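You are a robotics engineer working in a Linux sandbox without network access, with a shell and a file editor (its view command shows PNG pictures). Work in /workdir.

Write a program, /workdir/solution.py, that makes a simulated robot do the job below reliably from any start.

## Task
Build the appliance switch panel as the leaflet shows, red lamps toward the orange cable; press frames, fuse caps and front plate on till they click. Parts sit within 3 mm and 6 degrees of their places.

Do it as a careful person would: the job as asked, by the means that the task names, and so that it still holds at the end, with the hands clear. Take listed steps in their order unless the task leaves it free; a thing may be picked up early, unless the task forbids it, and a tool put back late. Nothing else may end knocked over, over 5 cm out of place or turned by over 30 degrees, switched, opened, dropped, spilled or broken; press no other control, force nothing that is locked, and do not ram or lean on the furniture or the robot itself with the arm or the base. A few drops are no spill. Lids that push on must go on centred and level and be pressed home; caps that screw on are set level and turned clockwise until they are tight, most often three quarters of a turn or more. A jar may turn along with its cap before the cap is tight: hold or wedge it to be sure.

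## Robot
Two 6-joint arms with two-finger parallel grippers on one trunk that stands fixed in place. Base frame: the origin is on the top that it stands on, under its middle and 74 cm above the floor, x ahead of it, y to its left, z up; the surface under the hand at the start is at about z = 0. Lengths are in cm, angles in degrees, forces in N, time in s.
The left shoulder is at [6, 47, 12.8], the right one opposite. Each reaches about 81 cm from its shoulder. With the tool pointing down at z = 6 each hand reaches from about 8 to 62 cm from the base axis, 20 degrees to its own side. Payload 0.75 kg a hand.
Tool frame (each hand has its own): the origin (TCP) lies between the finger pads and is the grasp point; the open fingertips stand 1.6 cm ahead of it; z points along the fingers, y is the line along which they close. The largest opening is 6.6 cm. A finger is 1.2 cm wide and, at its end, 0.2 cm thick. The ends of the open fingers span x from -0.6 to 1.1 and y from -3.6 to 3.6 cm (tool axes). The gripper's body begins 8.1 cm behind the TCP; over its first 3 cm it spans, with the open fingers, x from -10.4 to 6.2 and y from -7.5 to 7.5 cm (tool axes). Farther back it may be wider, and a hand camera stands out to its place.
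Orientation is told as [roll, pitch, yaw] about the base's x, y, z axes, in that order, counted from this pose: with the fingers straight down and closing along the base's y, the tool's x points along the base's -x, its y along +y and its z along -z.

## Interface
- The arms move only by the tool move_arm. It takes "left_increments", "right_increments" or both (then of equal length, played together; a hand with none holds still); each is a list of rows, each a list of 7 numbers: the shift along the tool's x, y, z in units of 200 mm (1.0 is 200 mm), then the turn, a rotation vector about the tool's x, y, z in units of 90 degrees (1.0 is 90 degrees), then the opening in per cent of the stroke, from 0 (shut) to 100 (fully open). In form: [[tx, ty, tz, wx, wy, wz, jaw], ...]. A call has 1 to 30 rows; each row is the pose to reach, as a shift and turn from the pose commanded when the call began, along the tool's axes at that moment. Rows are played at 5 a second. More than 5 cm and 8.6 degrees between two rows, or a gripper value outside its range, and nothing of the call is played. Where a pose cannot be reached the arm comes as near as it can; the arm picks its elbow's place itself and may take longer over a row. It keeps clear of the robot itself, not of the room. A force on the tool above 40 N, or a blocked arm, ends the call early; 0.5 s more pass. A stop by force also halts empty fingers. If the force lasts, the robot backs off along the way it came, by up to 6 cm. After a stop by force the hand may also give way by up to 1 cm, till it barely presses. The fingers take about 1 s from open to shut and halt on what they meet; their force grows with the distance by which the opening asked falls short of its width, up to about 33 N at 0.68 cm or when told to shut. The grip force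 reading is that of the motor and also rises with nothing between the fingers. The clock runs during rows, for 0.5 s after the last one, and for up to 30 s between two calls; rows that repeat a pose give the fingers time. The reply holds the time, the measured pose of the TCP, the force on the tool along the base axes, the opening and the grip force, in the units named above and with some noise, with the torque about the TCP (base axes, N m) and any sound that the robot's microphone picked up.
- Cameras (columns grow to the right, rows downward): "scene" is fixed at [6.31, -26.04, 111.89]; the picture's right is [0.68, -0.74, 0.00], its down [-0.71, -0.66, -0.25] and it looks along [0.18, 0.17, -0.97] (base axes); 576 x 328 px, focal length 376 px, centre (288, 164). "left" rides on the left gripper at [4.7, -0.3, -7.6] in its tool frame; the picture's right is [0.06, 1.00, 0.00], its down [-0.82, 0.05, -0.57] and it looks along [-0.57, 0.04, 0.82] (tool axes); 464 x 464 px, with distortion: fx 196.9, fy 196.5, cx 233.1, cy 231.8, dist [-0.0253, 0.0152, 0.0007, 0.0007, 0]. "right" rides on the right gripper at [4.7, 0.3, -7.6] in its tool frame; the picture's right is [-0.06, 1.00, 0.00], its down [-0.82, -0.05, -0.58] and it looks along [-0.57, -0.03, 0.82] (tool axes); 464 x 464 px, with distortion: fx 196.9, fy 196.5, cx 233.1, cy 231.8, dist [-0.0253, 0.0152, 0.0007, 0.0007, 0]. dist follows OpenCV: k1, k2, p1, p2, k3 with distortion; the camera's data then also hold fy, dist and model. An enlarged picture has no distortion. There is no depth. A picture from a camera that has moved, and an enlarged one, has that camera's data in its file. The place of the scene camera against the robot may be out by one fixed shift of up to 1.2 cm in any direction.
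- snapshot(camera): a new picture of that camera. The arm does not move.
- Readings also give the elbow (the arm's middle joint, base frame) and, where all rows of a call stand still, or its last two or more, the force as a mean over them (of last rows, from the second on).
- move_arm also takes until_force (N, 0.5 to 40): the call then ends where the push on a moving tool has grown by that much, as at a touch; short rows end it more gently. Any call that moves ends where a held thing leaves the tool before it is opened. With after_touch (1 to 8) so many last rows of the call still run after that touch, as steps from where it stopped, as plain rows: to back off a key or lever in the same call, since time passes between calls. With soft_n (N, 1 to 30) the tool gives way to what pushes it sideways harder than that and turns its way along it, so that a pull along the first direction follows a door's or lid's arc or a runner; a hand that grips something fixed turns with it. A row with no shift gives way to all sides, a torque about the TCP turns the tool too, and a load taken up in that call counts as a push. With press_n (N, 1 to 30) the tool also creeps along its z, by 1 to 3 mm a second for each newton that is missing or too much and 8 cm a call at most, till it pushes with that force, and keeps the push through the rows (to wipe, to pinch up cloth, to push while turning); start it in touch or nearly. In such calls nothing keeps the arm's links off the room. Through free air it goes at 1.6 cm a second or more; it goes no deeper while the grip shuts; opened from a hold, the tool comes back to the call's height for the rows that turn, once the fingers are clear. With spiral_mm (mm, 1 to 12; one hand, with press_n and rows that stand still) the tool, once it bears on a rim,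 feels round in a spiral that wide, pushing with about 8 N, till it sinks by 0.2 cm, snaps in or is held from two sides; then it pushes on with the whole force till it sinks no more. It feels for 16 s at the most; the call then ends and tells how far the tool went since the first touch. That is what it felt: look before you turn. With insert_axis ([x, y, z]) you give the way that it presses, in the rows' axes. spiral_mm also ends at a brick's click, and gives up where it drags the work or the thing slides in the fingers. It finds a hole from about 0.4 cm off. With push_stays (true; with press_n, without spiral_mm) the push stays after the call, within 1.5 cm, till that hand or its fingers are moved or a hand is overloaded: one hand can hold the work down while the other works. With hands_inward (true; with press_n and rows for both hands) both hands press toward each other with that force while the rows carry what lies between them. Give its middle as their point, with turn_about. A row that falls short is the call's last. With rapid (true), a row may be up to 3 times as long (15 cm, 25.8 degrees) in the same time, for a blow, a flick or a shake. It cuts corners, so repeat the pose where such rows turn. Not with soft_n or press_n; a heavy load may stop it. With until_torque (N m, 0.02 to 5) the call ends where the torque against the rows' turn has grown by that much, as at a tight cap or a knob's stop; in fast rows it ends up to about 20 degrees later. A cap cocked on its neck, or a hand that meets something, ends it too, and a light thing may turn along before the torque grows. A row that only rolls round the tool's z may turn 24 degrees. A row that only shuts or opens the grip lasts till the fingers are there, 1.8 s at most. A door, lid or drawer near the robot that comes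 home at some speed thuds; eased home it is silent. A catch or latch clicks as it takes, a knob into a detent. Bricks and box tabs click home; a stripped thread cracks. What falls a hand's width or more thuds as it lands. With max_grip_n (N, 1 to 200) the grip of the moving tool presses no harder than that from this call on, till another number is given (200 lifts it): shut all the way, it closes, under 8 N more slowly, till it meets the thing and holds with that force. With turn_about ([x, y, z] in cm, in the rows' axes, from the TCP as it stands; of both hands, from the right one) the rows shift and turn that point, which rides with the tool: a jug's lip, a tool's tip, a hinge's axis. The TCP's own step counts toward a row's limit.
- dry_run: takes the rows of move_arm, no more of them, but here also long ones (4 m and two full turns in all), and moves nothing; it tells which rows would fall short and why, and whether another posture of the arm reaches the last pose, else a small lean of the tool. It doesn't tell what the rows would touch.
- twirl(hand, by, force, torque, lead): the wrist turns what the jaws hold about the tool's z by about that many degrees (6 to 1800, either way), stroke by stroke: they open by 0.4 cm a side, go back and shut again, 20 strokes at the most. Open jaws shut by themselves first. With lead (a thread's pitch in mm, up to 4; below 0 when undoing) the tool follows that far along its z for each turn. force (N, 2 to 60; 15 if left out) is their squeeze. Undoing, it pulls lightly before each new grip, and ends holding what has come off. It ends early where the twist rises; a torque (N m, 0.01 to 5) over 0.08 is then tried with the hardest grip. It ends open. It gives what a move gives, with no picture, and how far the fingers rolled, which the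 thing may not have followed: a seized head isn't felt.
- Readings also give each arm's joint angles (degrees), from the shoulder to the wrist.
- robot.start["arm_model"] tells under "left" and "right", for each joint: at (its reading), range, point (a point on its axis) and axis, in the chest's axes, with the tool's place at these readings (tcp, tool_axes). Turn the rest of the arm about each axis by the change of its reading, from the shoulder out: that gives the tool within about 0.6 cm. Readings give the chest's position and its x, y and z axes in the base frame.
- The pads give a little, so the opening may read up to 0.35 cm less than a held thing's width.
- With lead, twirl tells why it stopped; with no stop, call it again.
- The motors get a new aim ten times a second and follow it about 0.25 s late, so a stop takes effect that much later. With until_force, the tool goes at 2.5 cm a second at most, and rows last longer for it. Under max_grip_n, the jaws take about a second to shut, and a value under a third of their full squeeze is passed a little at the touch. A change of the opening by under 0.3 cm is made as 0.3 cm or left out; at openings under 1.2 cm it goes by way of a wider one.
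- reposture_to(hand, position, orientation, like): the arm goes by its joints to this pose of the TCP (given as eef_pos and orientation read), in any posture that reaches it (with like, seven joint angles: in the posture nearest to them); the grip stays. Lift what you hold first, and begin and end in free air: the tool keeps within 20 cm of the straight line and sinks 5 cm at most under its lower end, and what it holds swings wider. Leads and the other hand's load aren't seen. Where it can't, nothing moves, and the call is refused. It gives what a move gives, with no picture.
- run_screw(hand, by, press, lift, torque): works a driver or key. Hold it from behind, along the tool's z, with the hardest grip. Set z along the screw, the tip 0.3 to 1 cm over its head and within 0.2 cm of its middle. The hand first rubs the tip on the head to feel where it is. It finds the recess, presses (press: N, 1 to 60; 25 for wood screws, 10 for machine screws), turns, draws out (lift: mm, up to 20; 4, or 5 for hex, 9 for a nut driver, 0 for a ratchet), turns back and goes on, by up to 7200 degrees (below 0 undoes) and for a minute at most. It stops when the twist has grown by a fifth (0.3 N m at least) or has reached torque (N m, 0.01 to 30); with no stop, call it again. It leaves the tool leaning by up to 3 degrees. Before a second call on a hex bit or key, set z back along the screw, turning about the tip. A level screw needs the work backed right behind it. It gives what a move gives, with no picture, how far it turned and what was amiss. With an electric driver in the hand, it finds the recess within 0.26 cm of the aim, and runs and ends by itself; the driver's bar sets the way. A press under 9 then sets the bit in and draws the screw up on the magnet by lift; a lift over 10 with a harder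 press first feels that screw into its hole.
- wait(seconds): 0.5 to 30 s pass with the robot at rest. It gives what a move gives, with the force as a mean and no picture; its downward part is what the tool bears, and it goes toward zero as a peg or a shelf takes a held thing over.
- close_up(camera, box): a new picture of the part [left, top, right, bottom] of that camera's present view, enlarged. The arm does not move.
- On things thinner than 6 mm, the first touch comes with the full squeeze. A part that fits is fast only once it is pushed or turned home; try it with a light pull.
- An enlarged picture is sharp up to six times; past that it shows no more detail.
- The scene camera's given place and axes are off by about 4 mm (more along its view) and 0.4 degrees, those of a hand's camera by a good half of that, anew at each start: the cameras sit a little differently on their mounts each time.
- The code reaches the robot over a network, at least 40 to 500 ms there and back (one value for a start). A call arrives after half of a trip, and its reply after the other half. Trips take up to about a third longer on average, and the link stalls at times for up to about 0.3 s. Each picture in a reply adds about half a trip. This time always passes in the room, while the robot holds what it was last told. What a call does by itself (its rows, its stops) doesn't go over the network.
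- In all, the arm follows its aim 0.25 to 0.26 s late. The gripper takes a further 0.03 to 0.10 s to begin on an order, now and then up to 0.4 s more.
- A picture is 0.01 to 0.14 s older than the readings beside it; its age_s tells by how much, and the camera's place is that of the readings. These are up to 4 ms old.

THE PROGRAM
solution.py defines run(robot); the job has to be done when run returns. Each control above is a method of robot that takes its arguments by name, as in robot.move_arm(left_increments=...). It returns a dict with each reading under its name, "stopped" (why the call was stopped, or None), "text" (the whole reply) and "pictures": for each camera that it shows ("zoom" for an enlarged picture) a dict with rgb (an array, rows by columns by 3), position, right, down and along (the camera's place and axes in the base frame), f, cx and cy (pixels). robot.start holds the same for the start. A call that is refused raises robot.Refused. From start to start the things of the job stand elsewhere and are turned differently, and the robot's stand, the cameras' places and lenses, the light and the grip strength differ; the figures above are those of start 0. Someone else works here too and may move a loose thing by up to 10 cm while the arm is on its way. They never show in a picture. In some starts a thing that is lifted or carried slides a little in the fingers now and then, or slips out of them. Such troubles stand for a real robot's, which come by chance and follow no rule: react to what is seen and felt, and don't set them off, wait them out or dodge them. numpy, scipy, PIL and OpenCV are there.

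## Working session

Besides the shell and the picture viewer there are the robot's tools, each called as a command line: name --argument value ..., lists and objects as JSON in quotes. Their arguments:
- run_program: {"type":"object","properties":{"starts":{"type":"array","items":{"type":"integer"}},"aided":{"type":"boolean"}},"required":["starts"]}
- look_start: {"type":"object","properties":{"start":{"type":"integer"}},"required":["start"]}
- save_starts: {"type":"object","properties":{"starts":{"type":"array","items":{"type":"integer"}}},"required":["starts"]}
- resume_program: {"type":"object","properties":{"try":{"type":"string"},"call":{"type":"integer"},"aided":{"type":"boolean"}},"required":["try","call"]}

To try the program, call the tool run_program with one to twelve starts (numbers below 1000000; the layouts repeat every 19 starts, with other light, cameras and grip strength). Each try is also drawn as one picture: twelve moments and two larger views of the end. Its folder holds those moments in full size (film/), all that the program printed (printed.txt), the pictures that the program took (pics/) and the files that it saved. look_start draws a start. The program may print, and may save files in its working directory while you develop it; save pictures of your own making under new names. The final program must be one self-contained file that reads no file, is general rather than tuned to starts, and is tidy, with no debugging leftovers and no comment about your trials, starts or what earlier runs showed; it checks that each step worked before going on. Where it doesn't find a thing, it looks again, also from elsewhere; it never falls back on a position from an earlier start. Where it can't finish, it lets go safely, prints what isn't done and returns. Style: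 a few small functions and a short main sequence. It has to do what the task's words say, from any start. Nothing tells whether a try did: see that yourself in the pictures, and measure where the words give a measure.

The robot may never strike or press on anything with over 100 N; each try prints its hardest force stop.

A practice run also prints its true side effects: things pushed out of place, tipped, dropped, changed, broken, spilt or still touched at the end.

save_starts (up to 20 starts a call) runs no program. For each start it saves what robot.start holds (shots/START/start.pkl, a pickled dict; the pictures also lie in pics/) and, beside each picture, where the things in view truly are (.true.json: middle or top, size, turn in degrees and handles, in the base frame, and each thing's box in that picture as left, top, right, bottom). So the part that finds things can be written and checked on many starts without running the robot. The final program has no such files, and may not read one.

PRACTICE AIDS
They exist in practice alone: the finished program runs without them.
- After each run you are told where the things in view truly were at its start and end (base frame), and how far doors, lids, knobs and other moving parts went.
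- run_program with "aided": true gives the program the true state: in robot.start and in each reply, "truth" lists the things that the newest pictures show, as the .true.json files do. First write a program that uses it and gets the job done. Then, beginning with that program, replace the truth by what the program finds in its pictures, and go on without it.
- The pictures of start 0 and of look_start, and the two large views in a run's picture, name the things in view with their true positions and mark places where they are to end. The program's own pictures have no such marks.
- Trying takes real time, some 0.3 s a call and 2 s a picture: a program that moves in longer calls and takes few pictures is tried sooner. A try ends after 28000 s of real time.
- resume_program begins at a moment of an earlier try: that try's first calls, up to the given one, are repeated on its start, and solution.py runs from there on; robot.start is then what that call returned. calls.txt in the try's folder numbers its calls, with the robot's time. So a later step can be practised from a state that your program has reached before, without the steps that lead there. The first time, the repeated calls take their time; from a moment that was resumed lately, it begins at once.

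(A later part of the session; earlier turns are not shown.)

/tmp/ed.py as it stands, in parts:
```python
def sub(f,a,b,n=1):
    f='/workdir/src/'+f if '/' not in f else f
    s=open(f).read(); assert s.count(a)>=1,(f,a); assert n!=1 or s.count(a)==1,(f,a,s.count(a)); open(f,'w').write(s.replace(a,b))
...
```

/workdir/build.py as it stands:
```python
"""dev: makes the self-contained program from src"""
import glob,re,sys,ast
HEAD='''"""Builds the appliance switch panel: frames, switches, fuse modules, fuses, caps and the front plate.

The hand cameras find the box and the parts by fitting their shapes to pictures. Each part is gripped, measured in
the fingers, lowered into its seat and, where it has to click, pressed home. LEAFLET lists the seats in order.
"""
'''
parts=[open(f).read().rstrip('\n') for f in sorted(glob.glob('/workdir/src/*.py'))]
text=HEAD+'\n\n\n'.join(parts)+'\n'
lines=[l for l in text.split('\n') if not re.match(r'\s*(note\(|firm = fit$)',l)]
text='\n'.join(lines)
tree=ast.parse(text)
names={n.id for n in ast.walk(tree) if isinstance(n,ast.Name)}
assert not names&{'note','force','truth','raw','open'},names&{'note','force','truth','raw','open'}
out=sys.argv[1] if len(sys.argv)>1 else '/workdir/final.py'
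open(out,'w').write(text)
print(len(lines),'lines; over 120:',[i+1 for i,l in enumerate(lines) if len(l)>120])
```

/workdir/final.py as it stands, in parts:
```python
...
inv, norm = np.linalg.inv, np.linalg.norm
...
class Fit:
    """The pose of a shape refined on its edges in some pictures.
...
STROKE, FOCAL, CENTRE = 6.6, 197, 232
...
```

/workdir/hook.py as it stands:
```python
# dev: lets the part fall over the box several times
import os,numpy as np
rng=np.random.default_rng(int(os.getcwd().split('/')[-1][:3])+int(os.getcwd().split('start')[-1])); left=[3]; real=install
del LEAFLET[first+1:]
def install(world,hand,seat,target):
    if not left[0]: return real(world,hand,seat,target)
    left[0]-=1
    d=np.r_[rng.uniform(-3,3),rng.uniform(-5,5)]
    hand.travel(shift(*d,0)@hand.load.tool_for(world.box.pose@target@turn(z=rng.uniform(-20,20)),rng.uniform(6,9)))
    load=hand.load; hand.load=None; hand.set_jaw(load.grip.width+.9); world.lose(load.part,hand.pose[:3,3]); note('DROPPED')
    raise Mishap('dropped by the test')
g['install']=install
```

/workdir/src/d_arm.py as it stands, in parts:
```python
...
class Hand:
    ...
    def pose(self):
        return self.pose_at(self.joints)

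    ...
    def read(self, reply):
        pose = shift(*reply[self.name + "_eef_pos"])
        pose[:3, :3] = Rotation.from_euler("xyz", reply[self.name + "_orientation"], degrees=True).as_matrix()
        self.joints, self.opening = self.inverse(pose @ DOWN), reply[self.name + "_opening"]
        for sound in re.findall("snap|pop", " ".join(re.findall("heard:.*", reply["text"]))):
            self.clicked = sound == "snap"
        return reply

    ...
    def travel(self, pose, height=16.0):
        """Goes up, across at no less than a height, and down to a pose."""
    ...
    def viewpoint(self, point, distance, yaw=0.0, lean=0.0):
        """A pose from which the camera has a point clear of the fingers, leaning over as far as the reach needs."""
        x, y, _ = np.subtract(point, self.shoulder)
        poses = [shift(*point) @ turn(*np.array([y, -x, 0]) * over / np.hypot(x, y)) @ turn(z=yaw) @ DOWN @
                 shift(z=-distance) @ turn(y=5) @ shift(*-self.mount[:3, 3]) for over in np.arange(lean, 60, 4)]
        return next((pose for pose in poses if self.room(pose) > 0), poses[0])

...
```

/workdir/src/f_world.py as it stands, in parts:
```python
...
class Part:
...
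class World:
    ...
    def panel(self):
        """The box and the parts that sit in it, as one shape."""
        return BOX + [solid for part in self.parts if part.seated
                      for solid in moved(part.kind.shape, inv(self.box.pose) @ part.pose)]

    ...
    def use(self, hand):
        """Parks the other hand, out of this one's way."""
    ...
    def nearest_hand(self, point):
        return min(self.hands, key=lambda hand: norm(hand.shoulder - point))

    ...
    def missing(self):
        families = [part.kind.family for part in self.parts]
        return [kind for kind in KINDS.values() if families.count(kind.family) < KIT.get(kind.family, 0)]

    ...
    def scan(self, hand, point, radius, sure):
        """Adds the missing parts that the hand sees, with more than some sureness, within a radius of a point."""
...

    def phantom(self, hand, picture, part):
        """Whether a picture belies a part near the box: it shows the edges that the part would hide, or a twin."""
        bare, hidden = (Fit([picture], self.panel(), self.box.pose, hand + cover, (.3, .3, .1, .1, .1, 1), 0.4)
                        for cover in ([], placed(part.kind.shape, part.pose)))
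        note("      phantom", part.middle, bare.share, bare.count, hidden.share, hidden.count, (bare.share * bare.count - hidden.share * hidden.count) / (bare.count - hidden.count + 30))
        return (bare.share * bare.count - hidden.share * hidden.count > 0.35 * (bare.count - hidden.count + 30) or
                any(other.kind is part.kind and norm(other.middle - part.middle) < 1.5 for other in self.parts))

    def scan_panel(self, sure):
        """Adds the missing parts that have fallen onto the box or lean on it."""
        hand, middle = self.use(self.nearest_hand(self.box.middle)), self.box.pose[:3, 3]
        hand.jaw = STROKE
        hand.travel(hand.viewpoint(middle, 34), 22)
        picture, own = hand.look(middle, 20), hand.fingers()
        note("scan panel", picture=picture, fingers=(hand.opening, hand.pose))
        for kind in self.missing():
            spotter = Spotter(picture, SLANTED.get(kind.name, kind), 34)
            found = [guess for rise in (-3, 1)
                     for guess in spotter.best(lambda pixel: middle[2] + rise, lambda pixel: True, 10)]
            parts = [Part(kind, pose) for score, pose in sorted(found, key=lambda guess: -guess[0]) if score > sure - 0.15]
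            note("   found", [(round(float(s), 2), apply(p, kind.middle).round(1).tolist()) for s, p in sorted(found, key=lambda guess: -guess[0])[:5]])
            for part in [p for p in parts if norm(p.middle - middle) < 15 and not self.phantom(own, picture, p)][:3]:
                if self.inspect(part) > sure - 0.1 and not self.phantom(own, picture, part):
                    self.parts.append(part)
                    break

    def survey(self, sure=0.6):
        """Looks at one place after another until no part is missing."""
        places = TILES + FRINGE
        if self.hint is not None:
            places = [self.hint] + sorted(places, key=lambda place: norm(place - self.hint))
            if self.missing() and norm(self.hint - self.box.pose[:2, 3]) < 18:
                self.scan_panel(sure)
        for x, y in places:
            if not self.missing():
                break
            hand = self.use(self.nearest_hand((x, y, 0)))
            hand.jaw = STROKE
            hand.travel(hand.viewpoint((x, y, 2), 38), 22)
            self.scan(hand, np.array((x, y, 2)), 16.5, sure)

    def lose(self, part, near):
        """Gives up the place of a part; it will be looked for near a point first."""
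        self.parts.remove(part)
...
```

```bash
cd /workdir && cat src/d_arm.py src/b_models.py; cat harness.py; cat sm.sh
```

```text
# ---------------------------------------------------------------- the arms

LINKS = [shift(*link) for link in ((0, 0, 0), (0, 0, 0), (6, 0, 30), (0, 0, 30), (0, 0, 0), (0, 0, 0))]
AXES = np.eye(3)[[2, 1, 1, 2, 1, 2]]
TOOL = 19.97
RANGES = np.array([(-170, 170), (-100, 67), (36, 172), (-120, 120), (18, 121), (-167, 167)])
FRICTION = np.array([.15, .75, .5, .08, .12, .1])
STIFFNESS = np.array([3.4, 5, 4.5, 1.5, 1.6, .5])
WIGGLE = np.array([0, -.4, 0, 0, 0, 0])
GAIN = 0.6
FINE_JOINTS = [1, 3, 4, 5]
STROKE, FOCAL, CENTRE = 6.6, 197, 232


class Hand:
    """One arm. Its joints are kept as the motors read them; with the offsets they give the true pose."""

    def __init__(self, robot, name):
        self.robot, self.name, self.side = robot, name, 1 if name == "left" else -1
        self.shoulder = np.add(robot.start["chest position"], (6, 47 * self.side, 0))
        self.offsets = np.zeros(6)
        self.mount = self.nominal = turn(z=-3.45 * self.side) @ shift(4.7, 0, -7.6) @ turn(y=-35) @ turn(z=90)
        self.clicked, self.load, self.white = False, None, None
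        self.read(robot.start)
        self.aim, self.jaw = self.joints.copy(), self.opening
        self.bias, self.way = np.array([0, 0, -.3, 0, 0, 0]), np.zeros(6)

    def forward(self, joints):
        pose = shift(*self.shoulder)
        for link, axis, degrees in zip(LINKS, AXES, joints):
            pose = pose @ link @ turn(*axis * degrees)
        return pose @ shift(z=TOOL)

    def inverse(self, pose):
        x, y, z = wrist = pose[:3, 3] - TOOL * pose[:3, 2] - self.shoulder
        upper, fore, reach = np.hypot(6, 30), 30, norm(wrist)
        bend = np.arccos(np.clip((reach ** 2 - upper ** 2 - fore ** 2) / (2 * upper * fore), -1, 1))
        rise = np.arctan2(np.hypot(x, y), z) - np.arctan2(fore * np.sin(bend), upper + fore * np.cos(bend))
        arm = np.degrees([np.arctan2(y, x), rise - np.arctan2(6, 30), bend + np.arctan2(6, 30)])
        rest = (inv(turn(z=arm[0]) @ turn(y=arm[1] + arm[2])) @ pose)[:3, :3]
        return np.r_[arm, np.degrees([np.arctan2(rest[1, 2], rest[0, 2]), np.arccos(min(rest[2, 2], 1)),
                                      np.arctan2(rest[2, 1], -rest[2, 0])])]

    def joints_for(self, pose):
        return self.inverse(pose) - self.offsets

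    def room(self, pose):
        """How many degrees the arm has left at this pose before a joint's limit or the robot's mast."""
        joints, arm = self.joints_for(pose), (pose[:3, 3] - TOOL * pose[:3, 2] - self.shoulder)[:2]
        mast = norm(self.shoulder[:2] + arm * np.clip(-self.shoulder[:2] @ arm / (arm @ arm), 0, 1))
        return min((joints - RANGES[:, 0]).min(), (RANGES[:, 1] - joints).min(), 3 * (mast - 7))

    def pose_at(self, joints):
        return self.forward(joints + self.offsets)

    @property
    def pose(self):
        return self.pose_at(self.joints)

    def fingers(self):
        return placed(fingers(self.opening - 0.1) + knuckles(self.opening), self.pose)

    def carried(self):
        return placed(self.load.part.kind.shape, self.pose @ self.load.pose) if self.load else []

    def empty(self):
        return not self.load or self.opening < self.load.grip.width - 0.45

    def read(self, reply):
        pose = shift(*reply[self.name + "_eef_pos"])
        pose[:3, :3] = Rotation.from_euler("xyz", reply[self.name + "_orientation"], degrees=True).as_matrix()
        self.joints, self.opening = self.inverse(pose @ DOWN), reply[self.name + "_opening"]
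        for sound in re.findall("snap|pop", " ".join(re.findall("heard:.*", reply["text"]))):
            self.clicked = sound == "snap"
        return reply

    def longest_row(self, rows):
        """The longest step between rows of joint angles, as a share of what a row may be."""
        poses = [self.forward(row) for row in rows]
        steps = np.array([untwist(inv(a) @ b) for a, b in zip(poses, poses[1:])])
        return max(norm(steps[:, :3], axis=1).max() / 4.6, norm(steps[:, 3:], axis=1).max() / 8,
                   np.abs(rows[1] - rows[0]).max() / 8)

    def send(self, aims, **options):
        """Plays a list of aims for the joints, cut into rows and calls of lawful size."""
        rows = [self.aim]
        for aim in aims:
            start, count = rows[-1], 1
            while (excess := self.longest_row(np.linspace(start, aim, count + 1))) > 1:
                count = int(count * excess) + 1
            rows += list(np.linspace(start, aim, count + 1)[1:])
        for first in range(1, len(rows), 22):
            part, back = rows[first:first + 22], inv(self.forward(self.aim))
            steps = [[*untwist(back @ self.forward(q)) / [20, 20, 20, 90, 90, 90], 100 * min(self.jaw / STROKE, 1)]
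                     for q in part]
            options[self.name + "_increments"] = np.round(steps, 6).tolist()
            reply = self.read(self.robot.move_arm(**options))
            self.aim, reply["stopped"] = part[-1], reply["stopped"] or "out of reach" in reply["text"]
            if reply["stopped"]:
                self.aim, self.way = self.joints.copy(), np.zeros(6)
                break
        if self.load and self.empty():
            raise Mishap("it slipped out of the fingers")
        return reply

    def follow(self, path):
        """Moves the joints along a path; each aim leads its joint by what friction holds back."""
        last, way, lead, aims, moved = self.joints, self.way, self.aim - self.joints, [], np.zeros(6, bool)
        for joints in path:
            moves = np.abs(joints - last) > 0.02
            way = np.where(moves, np.sign(joints - last), way)
            lead = np.where(moves, self.bias + FRICTION * way, lead)
            aims.append(joints + lead)
            last, moved = joints, moved | moves
        reply = self.send(aims[:-1] + [aims[-1] + WIGGLE, aims[-1], aims[-1]])
        if not reply["stopped"]:
            self.bias += GAIN * moved * (self.aim - self.joints - self.bias - FRICTION * way)
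            self.bias, self.way = np.clip(self.bias, -2, 2), way
        return reply

    def go(self, path):
        """Follows a path that should be free."""
        if self.follow(path)["stopped"]:
            raise Mishap("the arm was stopped on its way")

    def line(self, pose):
        """Joint angles along the straight way to a pose."""
        start = self.pose
        step = untwist(inv(start) @ pose)
        count = int(max(norm(step[:3]) / 2.5, norm(step[3:]) / 6)) + 1
        return [self.joints_for(start @ twist(step * (k + 1) / count)) for k in range(count)]

    def within_reach(self, pose):
        """Joint angles for a pose, or for one nearer to the middle of the arm's reach."""
        outward = (pose[:3, 3] - TOOL * pose[:3, 2] - self.shoulder) * [1, 1, 0]
        inward = outward * (40 / norm(outward) - 1)
        options = [shift(*inward * share) @ pose for share in np.arange(0, 1.01, 0.05)]
        best = next((p for p in options if self.room(p) > 0), pose)
        return np.clip(self.joints_for(best), *RANGES.T)

    def travel(self, pose, height=16.0):
        """Goes up, across at no less than a height, and down to a pose."""
        start = self.pose
        ends = [[self.within_reach(shift(z=rise) @ p) for rise in np.linspace(0, max(height - p[2, 3], 0), 4)]
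                for p in (start, pose)]
        across = []
        for joints in np.linspace(ends[0][-1], ends[1][-1], 8)[1:-1]:
            there = self.pose_at(joints)
            across.append(self.within_reach(shift(z=max(height - there[2, 3], 0)) @ there))
        path = [self.joints] + ends[0][1:] + across + ends[1][::-1]
        self.go([b for a, b in zip(path, path[1:]) if np.abs(b - a).max() > 0.01] or path[-1:])

    def rise(self, height):
        self.follow(self.line(shift(z=height) @ self.pose))

    def trim(self, pose, point, free):
        """The joint angles that bring a point of the tool to where the pose has it, moving only some joints."""
        def miss(joints):
            there = self.pose_at(joints)
            return np.r_[apply(there, point) - apply(pose, point), untwist(there @ inv(pose))[3:] * [.02, .02, .06]]
        joints = self.joints.copy()
        for _ in range(2):
            slopes = np.array([(miss(joints + 0.01 * np.eye(6)[k]) - miss(joints)) / 0.01 for k in free]).T
            joints[free] -= np.linalg.solve(slopes.T @ slopes + 1e-5 * np.eye(len(free)), slopes.T @ miss(joints))
        return joints

    def miss(self, pose, point=TIP):
        """How far a point of the tool is from where a pose has it."""
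        return apply(self.pose, point) - apply(pose, point)

    def settle(self, pose, point=TIP, within=0.1, tries=4):
        """Goes straight to a pose and trims until a point of the tool is there."""
        self.go(self.line(pose))
        for _ in range(tries):
            miss = self.miss(pose, point)
            if norm(miss[:2]) < within and abs(miss[2]) < within + 0.05:
                break
            self.go([self.trim(pose, point, FINE_JOINTS if norm(miss) < 0.35 else list(range(6)))])

    def set_jaw(self, opening):
        self.jaw = opening
        self.send([self.aim] * 5)

    def feel_in(self, radius):
        """Feels round for a hole below with a light push, then lets the push off."""
        down = self.forward(self.aim)[:3, :3].T @ [0, 0, -1]
        self.send([self.aim] * 5, press_n=6, spiral_mm=10 * radius, insert_axis=down.round(4).tolist())
        self.aim = self.joints + self.bias

    def renew_aim(self):
        """Makes the commanded pose known again after a call in which the arm sought its own way."""
        pose = self.forward(self.aim)
        angles = Rotation.from_matrix((pose @ inv(DOWN))[:3, :3]).as_euler("xyz", degrees=True)
        like = self.read(self.robot.wait(seconds=0.5))[self.name + "_joint angles"]
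        with suppress(self.robot.Refused):
            self.read(self.robot.reposture_to(hand=self.name, position=pose[:3, 3].round(3).tolist(),
                                              orientation=angles.round(3).tolist(), like=like))

    def press(self, point, most):
        """Pushes straight down with a point of the tool, harder step by step, until it clicks or slides off."""
        rest, start = self.joints + self.bias, apply(self.pose, point)
        levers = [start[2] - apply(self.pose_at(self.joints + 0.01 * axis), point)[2] for axis in np.eye(6)]
        for newtons in range(6, most + 1, 3):
            if self.clicked or norm((apply(self.pose, point) - start)[:2]) > 0.7:
                break
            lead = newtons * np.degrees(levers) / STIFFNESS
            reply = self.send([rest + lead + np.clip(2 * lead, -FRICTION, FRICTION)] * 2)
            note("   press", newtons, apply(self.pose, point), np.array(reply[self.name + "_contact_force"]), "heard" in reply["text"]); raw(self, reply)
            if reply["stopped"]:
                break
        self.send([self.joints + self.bias])

    def viewpoint(self, point, distance, yaw=0.0, lean=0.0):
        """A pose from which the camera has a point clear of the fingers, leaning over as far as the reach needs."""
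        x, y, _ = np.subtract(point, self.shoulder)
        poses = [shift(*point) @ turn(*np.array([y, -x, 0]) * over / np.hypot(x, y)) @ turn(z=yaw) @ DOWN @
                 shift(z=-distance) @ turn(y=5) @ shift(*-self.mount[:3, 3]) for over in np.arange(lean, 60, 4)]
        return next((pose for pose in poses if self.room(pose) > 0), poses[0])

    def look(self, point, radius):
        """An enlarged picture of what lies within a radius of a point."""
        x, y, z = apply(inv(self.pose @ self.mount), point)
        half = np.clip(FOCAL * radius * norm([x, y, z]) / z ** 2, 39, 230)
        middle = np.clip(CENTRE + FOCAL * np.array([x, y]) / z, half, 464 - half)
        box = np.rint(np.r_[middle - half, middle + half]).astype(int).tolist()
        shot = self.robot.close_up(camera=self.name, box=box)["pictures"]["zoom"]
        return Picture(shot, self.pose @ self.mount, self.white)
# ---------------------------------------------------------------- the parts

# darkest and brightest shade, log of red and of blue over green, and how far the hue may stray
PAINTS = dict(any=(.15, .75, 0, 0, 1), white=(.75, .95, 0, 0, .07), black=(.002, .24, 0, .04, .15),
              grey=(.35, .62, -.03, .06, .07), steel=(.25, .8, -.01, .04, .08), brass=(.25, .9, .17, -.5, .1),
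              brown=(.1, .24, .27, -.22, .08), wood=(.3, .7, .15, -.27, .08), yellow=(.35, .8, .18, -1.1, .12),
              red=(.15, .5, 1.5, -.15, .25), green=(.12, .55, -.65, -.48, .12), blue=(.12, .55, -.45, .65, .12),
              orange=(.15, .6, 1, -1, .15), dark=(.002, .18, 0, 0, 3), finger=(0, .1, 0, 0, .2))
SLOTS = (3.81, 1.27, -1.27, -3.81)


def windows(width):
    return [(y - width / 2, y + width / 2) for y in SLOTS[::-1]]


def module(paint, top):
    return [block(3.95, 2.16, (0, 2.15), "black"), block(5, 2.47, (2.15, 2.42), "white"),
            block(3.17, 2, (2.42, top), paint)]


def switch(paint):
    rocker = [(x, y, z) for y in (-.88, .88) for x, z in ((-1.58, 3.4), (.7, 3.4), (-1.58, 3.48), (.7, 3.63))]
    return module(paint, 3.48) + [block((.87, 1.41), 1.22, (3.48, 3.68), "red"), Solid(rocker, paint)]


BOX = ([block((-9.48, 11.47), 20.96, (-5.45, -3.7), "brown"), block(13.8, 10.8, (-3.7, -3.19), "white")] +
       grid(14.62, 14.61, (-3.7, 0), [(-6.9, 6.9)], [(-5.4, 5.4)], "white") +
       [rod([(.245, 0), (.245, .62), (.12, .92)], "brass", x, y, 12) for x in (-3, 3) for y in (-6.05, 6.05)] +
       [block((9, 10.4), .9, (-3.7, -1.5), "orange")])
CABLE = (9.7, 0, -1.7)
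RIM = [(x, y, 0) for x in (-6, -4.5, -1, 1, 4.5, 6) for y in (-6.3, 6.3)]
FRAME = grid(5.7, 11.5, (0, .6), [(-2.06, 2.06)], windows(2.32), "grey") + [
    block(x, sorted((end * y0, end * y1)), (0, .6), "grey") for end in (-1, 1)
    for x, y0, y1 in ((5.7, 6.37, 6.7), ((-2.85, -.31), 5.75, 6.37), ((.31, 2.85), 5.75, 6.37))]
HOLDER = module("white", 3.63) + [rod([(.53, 3.63), (.53, 4.08)], "brass"), rod([(.37, 4), (.37, 4.085)], "black")]
FERRULE = [(.268, 0), (.318, .05), (.318, .465), (.296, .49)]
FUSE = [rod(FERRULE, "steel", sides=16), rod([(.296, .49), (.296, 2.05)], "dark", sides=16),
        rod([(r, 2.54 - z) for r, z in FERRULE], "steel", sides=16)]
RACKED_FUSE = [rod([(.39, 1.19), (.39, 1.2)], "dark"), rod([(.296, 1.2), (.296, 2.05)], "dark"), FUSE[2]]
CAP = [rod([(.815, 0), (.805, 1.6), (.73, 1.7)], "black")]
PLATE = (grid(14.6, 14.6, (1, 1.3), [(-4.7, -1.3), (1.3, 4.7)], windows(2.2), "steel") +
         grid(14.6, 14.6, (0, 1), [(-7.1, 7.1)], [(-7.1, 7.1)], "steel"))


def fingers(opening):
    """The front part of both fingers in the tool's frame."""
    return [Solid([(x, side * (opening / 2 + y), z) for x, y, z in
                   [(x, y, 1.6) for x in (-.256, .819) for y in (0, .02)] +
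                   [(x, y, -2.5) for x in (-1.674, 1.62) for y in (.427, 1.871)]], "finger") for side in (-1, 1)]


def knuckles(opening):
    """What the gripper hides of a hand's picture behind its fingers."""
    return [Solid([(x, side * (opening / 2 + y), z) for low, inner, z in ((-1.67, .43, -2.5), (-2.9, .77, -6))
                   for x in (low, 1.7) for y in (inner, 9)], "finger") for side in (-1, 1)]


TIP = np.array([0.27, 0, 1.6])
import sys; sys.path.insert(0,'/workdir')
import os; os.environ['OMP_NUM_THREADS']='1'; os.environ['OPENBLAS_NUM_THREADS']='1'
from dev import *
g=load(); globals().update({k:v for k,v in g.items() if k[0]!='_'}); cv2.setNumThreads(1)
import traceback
RESUME=open('/workdir/resume.txt').read().split()
def run(robot):
    try:
        if RESUME: w,first=restore(g,robot,'/workdir/runs/'+RESUME[0])
        else:
            w,first=World(Spy(robot)),0; w.find_box(); w.calibrate(); w.survey(); note('missing',[k.name for k in w.missing()])
        if os.path.exists('/workdir/hook.py'): exec(open('/workdir/hook.py').read(),dict(g,g=g,w=w,save=save,first=first))
        try:
            for k in range(first,len(LEAFLET)):
                save(w,f's{k}',k); fill(w,LEAFLET[k])
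            save(w,'end',len(LEAFLET)); note('DONE')
        except Stuck as e:
            note('STUCK',LEAFLET[k].name,e); free_hand(w)
        w.use(None)
    except SystemExit: pass
    except Exception:
        note('CRASH',traceback.format_exc()); print('crash',traceback.format_exc()[-200:])
for r in runs/$1_*; do echo "== ${r#runs/} $(grep -c '^PLAN' $r/log.txt) plans"; awk '/^PLAN/{p=$0} /^(MISHAP|STUCK|CRASH|DONE|click False|miss )|LOOSE|AWAY|heard: (pop|thud)|stopped.*force/{print substr(p,6,34) " | " substr($0,1,150)} /^missing \[.+\]/' $r/log.txt | sed 's/  */ /g'; done
```

```bash
cd /workdir && cat > /tmp/e1.py <<'EOF'
exec(open('/tmp/ed.py').read())
f='src/f_world.py'
sub(f,'''    def phantom(self, hand, picture, part):
        """Whether a picture belies a part near the box: it shows the edges that the part would hide, or a twin."""
        bare, hidden = (Fit([picture], self.panel(), self.box.pose, hand + cover, (.3, .3, .1, .1, .1, 1), 0.4)
''','''    def phantom(self, picture, others, part):
        """Whether a picture belies a part near the box: it shows the edges that the part would hide, or a twin."""
        bare, hidden = (Fit([picture], self.panel(), self.box.pose, others + cover, (.3, .3, .1, .1, .1, 1), 0.4)
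''')
sub(f,'''            parts = [Part(kind, pose) for score, pose in sorted(found, key=lambda guess: -guess[0]) if score > sure - 0.15]
''','''            found.sort(key=lambda guess: -guess[0])
            parts = [Part(kind, pose) for score, pose in found if score > sure - 0.15]
''')
sub(f,'not self.phantom(own, picture, p)','not self.phantom(picture, own, p)')
sub(f,'not self.phantom(own, picture, part)','not self.phantom(picture, own, part)')
sub(f,'''            if self.missing() and norm(self.hint - self.box.pose[:2, 3]) < 18:
                self.scan_panel(sure)
        for x, y in places:
            if not self.missing():
                break
            hand = self.use(self.nearest_hand((x, y, 0)))
            hand.jaw = STROKE
            hand.travel(hand.viewpoint((x, y, 2), 38), 22)
            self.scan(hand, np.array((x, y, 2)), 16.5, sure)
''','''        for x, y in places:
            if not self.missing():
                break
            hand = self.use(self.nearest_hand((x, y, 0)))
            hand.jaw = STROKE
            hand.travel(hand.viewpoint((x, y, 2), 38), 22)
            self.scan(hand, np.array((x, y, 2)), 16.5, sure)
        if self.missing() and self.hint is not None and norm(self.hint - self.box.pose[:2, 3]) < 18:
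            self.scan_panel(sure)
''')
EOF
python3 /tmp/e1.py && python3 build.py && cat dev.py | head -60; cat /tmp/ed.py
```

```text
1582 lines; over 120: []
import sys, glob, json, pickle, time
import cv2, numpy as np
np.set_printoptions(precision=2,suppress=True,linewidth=200)
def load(parts=None):
    import types
    m=sys.modules['sol']=types.ModuleType('sol'); g=m.__dict__; g.update(angle=lambda a,b:np.degrees(np.arccos(np.clip(np.dot(a,b)/np.linalg.norm(a)/np.linalg.norm(b),-1,1))),note=note,force=force,truth=truth,raw=raw)
    for f in sorted(glob.glob('/workdir/src/*.py')):
        if parts and f.split('/')[-1][0] not in parts: continue
        exec(compile(open(f).read(),f,'exec'),g)
    return g
def shot(path):
    j=json.load(open(path[:-4]+'.json')); j['rgb']=cv2.imread(path)[:,:,::-1].copy()
    return j
def campose(j):
    M=np.eye(4); R=np.array([j['right'],j['down'],j['along']]).T
    u,_,vt=np.linalg.svd(R); M[:3,:3]=u@vt; M[:3,3]=j['position']; return M
def draw(g,pic,items,others=(),scale=1,step=5):
    im=np.ascontiguousarray(np.clip(pic.rgb[:,:,::-1]*255,0,255).astype(np.uint8))
    if scale!=1: im=cv2.resize(im,None,fx=scale,fy=scale,interpolation=cv2.INTER_CUBIC)
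    for shape,pose in items:
        e=g['outline'](pic,shape,pose,others,step)
        if not len(e[0]): continue
        px,ac,found,w=g['matches'](pic,pose,e,2)
        for p,f,ww in zip(px,found,w):
            c=(0,255,0) if abs(f)<1.3 and ww>0.1 else (0,0,255)
            cv2.circle(im,tuple(np.rint((p*scale-0.5)*16).astype(int).tolist()),16,c,-1,cv2.LINE_AA,4)
    return im

NOTES=[]
def note(*a,**k):
    """dev log: text to log.txt, pictures to notes/"""
    import os
    txt=' '.join(str(np.round(x,2)) if isinstance(x,(np.ndarray,np.floating,float)) else str(x) for x in a)
    if 'picture' in k:
        p=k.pop('picture'); os.makedirs('notes',exist_ok=True); n=len(os.listdir('notes'))
        k.update(jpg=cv2.imencode('.png',np.clip(p.rgb*255+.5,0,255).astype(np.uint8))[1],f=p.f,cx=p.centre[0],cy=p.centre[1],pose=p.pose,text=txt)
        pickle.dump(k,open(f'notes/{n:03d}.pkl','wb')); txt+=f' #{n}'
    open('log.txt','a').write(txt+'\n')
def getnote(g,run,n):
    k=pickle.load(open(f'{run}/notes/{n:03d}.pkl','rb')); k['rgb']=cv2.imdecode(k['jpg'],1)
    return g['Picture'](k,k['pose'],np.ones(3)),k

def raw(hand,r): open('raw.txt','a').write(json.dumps([hand.name,list(hand.aim),list(hand.joints),r.get(hand.name+'_mean force',r[hand.name+'_contact_force']),r[hand.name+'_wrist_torque']])+'\n')
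def force(hand): return np.array(hand.robot.last[hand.name+'_contact_force'])
def truth(hand,point,r=3):
    T=hand.robot.truth or []; out=[]
    for t in T:
        at=t.get('centre',t.get('middle',t.get('top')))
        if at is not None and np.linalg.norm(np.array(at)-point)<r: out.append((t["name"][:11],at,t.get("yaw"),t.get("tilt")))
    return out
class Spy:
    """dev: counts calls and keeps the last reply"""
    def __init__(s,robot,n=0): s.robot=robot; s.n=n; s.start=robot.start; s.Refused=robot.Refused; s.last=None; s.truth=None
    def __getattr__(s,name):
        f=getattr(s.robot,name)
        def call(**k):
            r=f(**k); s.n+=1; s.truth=r.get('truth',s.truth)
            if name!='close_up':
                s.last=r; open('all.txt','a').write(json.dumps([s.n,name,{a:(b[-1] if a.endswith('ments') else b) for a,b in k.items()},r['text']])+'\n')
                if r.get('stopped') or 'heard' in r['text'] or 'press_n' in k or 'reach' in r['text'] or name=='reposture_to' and 0: note(f'  [{s.n}]',name,'spiral' if 'press_n' in k else '',r['time'],'|',' / '.join(l for l in r['text'].split('\n') if not l.startswith(('left_','right_','chest','time','left joints','right joints')))[:260])
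def sub(f,a,b,n=1):
    f='/workdir/src/'+f if '/' not in f else f
    s=open(f).read(); assert s.count(a)>=1,(f,a); assert n!=1 or s.count(a)==1,(f,a,s.count(a)); open(f,'w').write(s.replace(a,b))
def between(f,a,b,new):
    f='/workdir/src/'+f
    s=open(f).read(); i=s.index(a); j=s.index(b,i+1) if b else len(s); open(f,'w').write(s[:i]+new+s[j:])
```

```bash
cd /workdir && grep -n "def phantom" -A3 src/f_world.py && grep -n "def survey" -A18 src/f_world.py; cat resume.txt; ls hook.py; cmp harness.py solution.py && echo harness
```

```text
244:    def phantom(self, picture, others, part):
245-        """Whether a picture belies a part near the box: it shows the edges that the part would hide, or a twin."""
246-        bare, hidden = (Fit([picture], self.panel(), self.box.pose, others + cover, (.3, .3, .1, .1, .1, 1), 0.4)
247-                        for cover in ([], placed(part.kind.shape, part.pose)))
271:    def survey(self, sure=0.6):
272-        """Looks at one place after another until no part is missing."""
273-        places = TILES + FRINGE
274-        if self.hint is not None:
275-            places = [self.hint] + sorted(places, key=lambda place: norm(place - self.hint))
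276-        for x, y in places:
277-            if not self.missing():
278-                break
279-            hand = self.use(self.nearest_hand((x, y, 0)))
280-            hand.jaw = STROKE
281-            hand.travel(hand.viewpoint((x, y, 2), 38), 22)
282-            self.scan(hand, np.array((x, y, 2)), 16.5, sure)
283-        if self.missing() and self.hint is not None and norm(self.hint - self.box.pose[:2, 3]) < 18:
284-            self.scan_panel(sure)
285-
286-    def lose(self, part, near):
287-        """Gives up the place of a part; it will be looked for near a point first."""
288-        self.parts.remove(part)
289-        self.hint = near[:2]
062_start140/s18.pkl
hook.py
harness
```

resume_program --try "062_start140" --call 614

```text
start 140: the program ran to its end; ended at 1015 s after 81 calls; force stops 0; side effects: none; picture: runs/066_start140/film.png
truly, at the start (base frame, cm): fridge switch module middle [13.3, 6.5, 1.9], turned 13.0 degrees; fuse module middle [32.3, -35.7, 3.3], turned -103.0 degrees; cartridge fuse middle [23.0, -15.1, 2.5], turned -90.0 degrees; hood switch module middle [15.3, 20.1, 1.9], turned -98.0 degrees; fuse module middle [35.2, -15.5, 3.3], turned 142.0 degrees; cartridge fuse middle [23.0, -22.3, 2.5], turned -90.0 degrees; washer switch module middle [22.0, 17.9, 3.1], turned -65.0 degrees; fuse module middle [34.3, -25.2, 3.3], turned -92.0 degrees; cartridge fuse middle [23.0, -18.7, 2.5], turned -90.0 degrees; hob switch module middle [21.3, 28.8, 3.1], turned -122.0 degrees; fuse module middle [33.9, -30.8, 3.3], turned -95.0 degrees; cartridge fuse middle [23.0, -25.9, 2.5], turned -90.0 degrees; grid frame middle [45.5, 22.0, 2.3], turned -90.0 degrees; grid frame middle [36.7, 22.0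, 2.3], turned -90.0 degrees; fuse cap middle [27.7, -14.0, 2.1], turned -90.0 degrees; fuse cap middle [27.7, -19.2, 2.1], turned -90.0 degrees
truly, at the end (base frame, cm): fridge switch module middle [36.6, 4.3, 6.9], turned -91.0 degrees; fuse module middle [30.5, -3.3, 7.1], turned -90.0 degrees; hood switch module middle [36.5, 1.9, 6.9], turned -91.0 degrees; fuse module middle [30.5, 4.3, 7.1], turned 90.0 degrees; washer switch module middle [36.5, -0.7, 6.9], turned -90.0 degrees; fuse module middle [30.5, 1.8, 7.1], turned 90.0 degrees; hob switch module middle [36.5, -3.3, 6.9], turned -91.0 degrees; fuse module middle [30.6, -0.7, 7.1], turned 90.0 degrees; grid frame middle [30.5, 0.6, 6.9], turned -90.0 degrees; grid frame middle [36.5, 0.5, 6.9], turned 89.0 degrees; fuse cap middle [30.5, 4.3, 9.6], turned 165.0 degrees; fuse cap middle [30.5, 1.8, 9.6], turned 39.0 degrees; fuse cap middle [30.6, -0.7, 9.6], turned 38.0 degrees; fuse cap middle [30.5, -3.3, 9.6], turned 82.0 degrees; front plate middle [41.3, 0.8, 6.5], turned 109.0 degrees
```

```bash
cd /workdir && cut -c1-220 runs/066_start140/log.txt | grep -v "^   press\|^  \[" | tail -60
```

```text
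saved s18 at call 614 t 840.2 cpu 1
PLAN plate at x 0, y 0 in the box [ 45.38 -32.9    4.26] right 18 2.6 0.0 2.22 True [0. 0. 0.]
recognise plate [ 45.39 -33.03   4.06] 0 -2 0.81 0.81 #0
recognise plate [ 45.41 -32.99   4.07] 0 -2 0.69 0.69 #1
shut 2.53 [0.07 0.01 0.04]
held 0.72 [-0.01 -0.05  0.    0.5  -0.09 -0.26] 0.72 [-0.01 -0.05  0.    0.5  -0.09 -0.26]  #2
held 0.77 [ 0.    0.01 -0.    0.12 -0.11 -0.03] 0.77 [ 0.    0.01 -0.    0.12 -0.11 -0.03]  #3
DROPPED
MISHAP dropped by the test
scan [35.89 -0.47  2.  ] #4
scan [26 -2  2] #5
scan [26  2  2] #6
scan [ 39 -13   2] #7
scan [39 13  2] #8
scan [ 19 -13   2] #9
scan [19 13  2] #10
scan [ 29 -26   2] #11
scan [29 26  2] #12
scan [ 47 -26   2] #13
scan [47 26  2] #14
scan [ 10 -24   2] #15
scan [10 24  2] #16
scan [ 39 -39   2] #17
scan [39 39  2] #18
scan [ 19 -39   2] #19
scan [19 39  2] #20
scan [ 30 -58   2] #21
scan [30 58  2] #22
scan panel #23
   found [(0.64, [41.8, 0.8, 7.0]), (0.63, [34.6, 1.0, 12.7]), (0.6, [34.0, 0.7, 11.5]), (0.6, [34.7, 0.8, 11.7]), (0.59, [35.1, 0.5, 9.9])]
      phantom [41.77  0.78  6.97] 0.58 1403 0.68 998 0.3
      phantom [34.6   0.95 12.72] 0.58 1403 0.58 370 0.56
      phantom [34.04  0.68 11.5 ] 0.58 1403 0.54 392 0.57
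      phantom [34.68  0.79 11.67] 0.58 1403 0.64 430 0.53
      phantom [35.11  0.55  9.86] 0.58 1403 0.63 446 0.54
      phantom [34.19  1.06 13.25] 0.58 1403 0.55 363 0.57
      phantom [35.05  0.3   5.86] 0.58 1403 0.6 1256 0.33
      phantom [35.18  0.95  7.32] 0.58 1403 0.6 941 0.49
      phantom [34.12  0.47 10.45] 0.58 1403 0.66 647 0.49
      phantom [34.37  0.14  7.76] 0.58 1403 0.58 674 0.55
      phantom [34.5   1.46  8.55] 0.58 1403 0.59 739 0.54
      phantom [34.11  0.1   8.2 ] 0.58 1403 0.7 760 0.41
      phantom [41.39  1.26  6.97] 0.58 1403 0.69 941 0.32
      phantom [33.73  0.38 12.55] 0.58 1403 0.6 415 0.55
      phantom [32.19  0.27  8.02] 0.58 1403 0.7 743 0.42
      phantom [33.47 -0.09  5.16] 0.58 1403 0.64 1275 -0.08
      phantom [38.85  1.31 11.85] 0.58 1403 0.72 823 0.36
      phantom [34.14  0.62  8.02] 0.58 1403 0.67 811 0.42
inspect [41.77  0.78  6.97] [0.6  0.02 0.8 ] [41.58  0.31  6.36] [ 0.5  -0.02  0.86] [0.61 0.3  0.3  0.62 0.62 0.26 0.61 0.62 0.22 0.5  0.62 0.29 0.62 0.62 0.29 0.61 0.62 0.21] #24
inspect2 #25
      phantom [41.58  0.31  6.36] 0.58 1403 0.72 973 0.24
STUCK plate at x 0, y 0 in the box no part for it could be found and reached
```

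View /workdir/runs/066_start140/film.png

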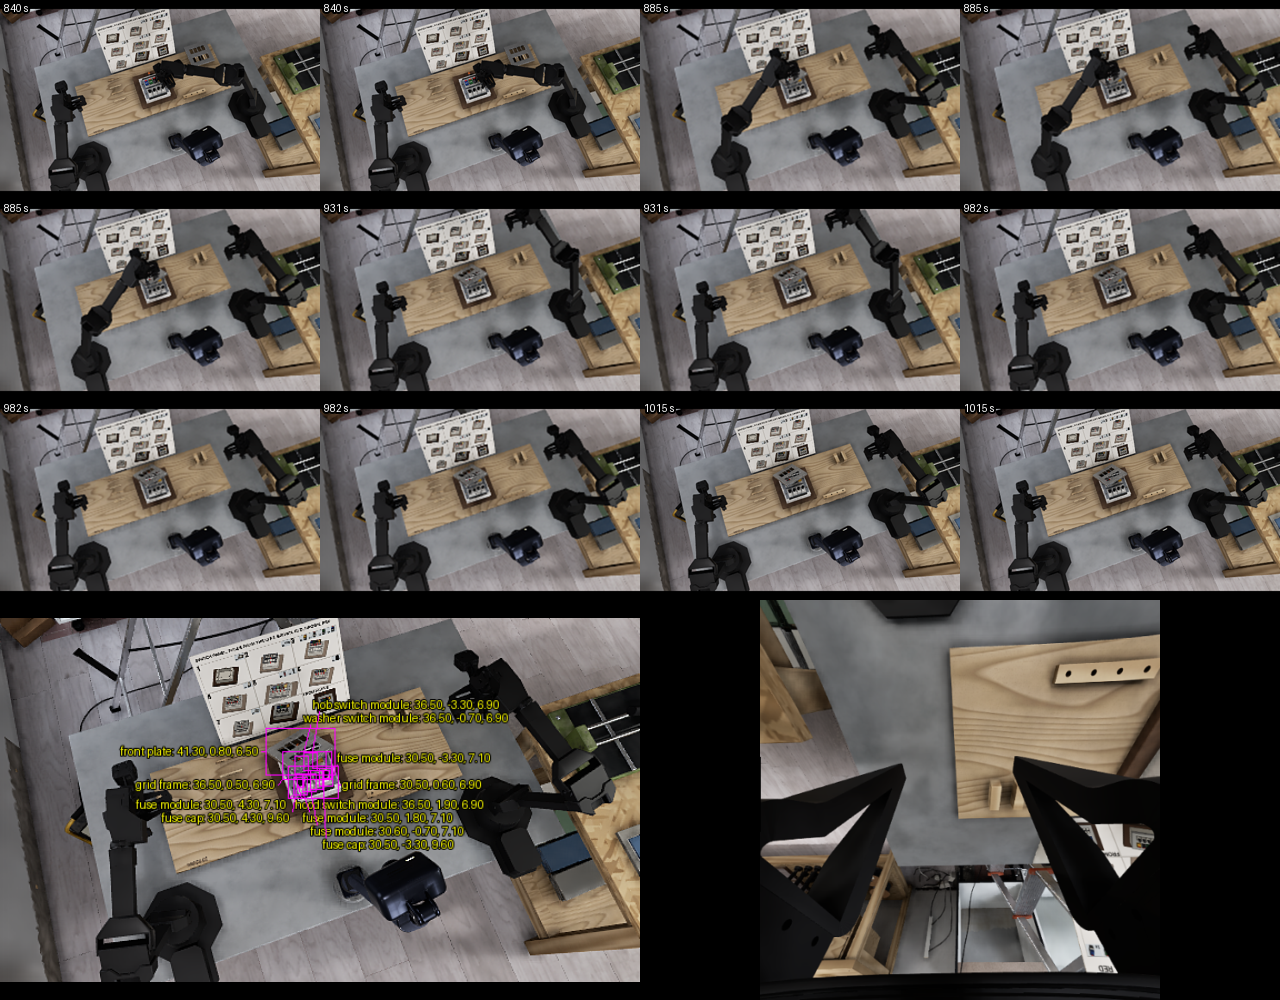

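```bash
cd /workdir && rm hook.py && : > resume.txt && for n in 05{0..9} 06{0..2}; do for r in runs/${n}_*; do [ -f $r/log.txt ] && awk -v r=${r#runs/} '/^PLAN/{p=$0} /^MISHAP it slipped/{print r, substr(p,6,30)} /^STUCK/{print r, substr($0,1,100)}' $r/log.txt; done; done
```

```text
052_start118 STUCK cap at x -3, y 3.81 in the box it failed too often
052_start119 STUCK cap at x -3, y -3.81 in the box it failed too often
052_start120 yellow switch at x 3, y -3.81 
052_start120 yellow switch at x 3, y -3.81 
052_start120 STUCK yellow switch at x 3, y -3.81 in the box no part for it could be found and reached
057_start125 STUCK cap at x -3, y -1.27 in the box no part for it could be found and reached
058_start125 STUCK cap at x -3, y -1.27 in the box no part for it could be found and reached
059_start125 STUCK cap at x -3, y 1.27 in the box it failed too often
061_start129 frame at x 3, y 0 in the box [
061_start129 STUCK frame at x 3, y 0 in the box no part for it could be found and reached
061_start132 STUCK cap at x -3, y -1.27 in the box no part for it could be found and reached
```

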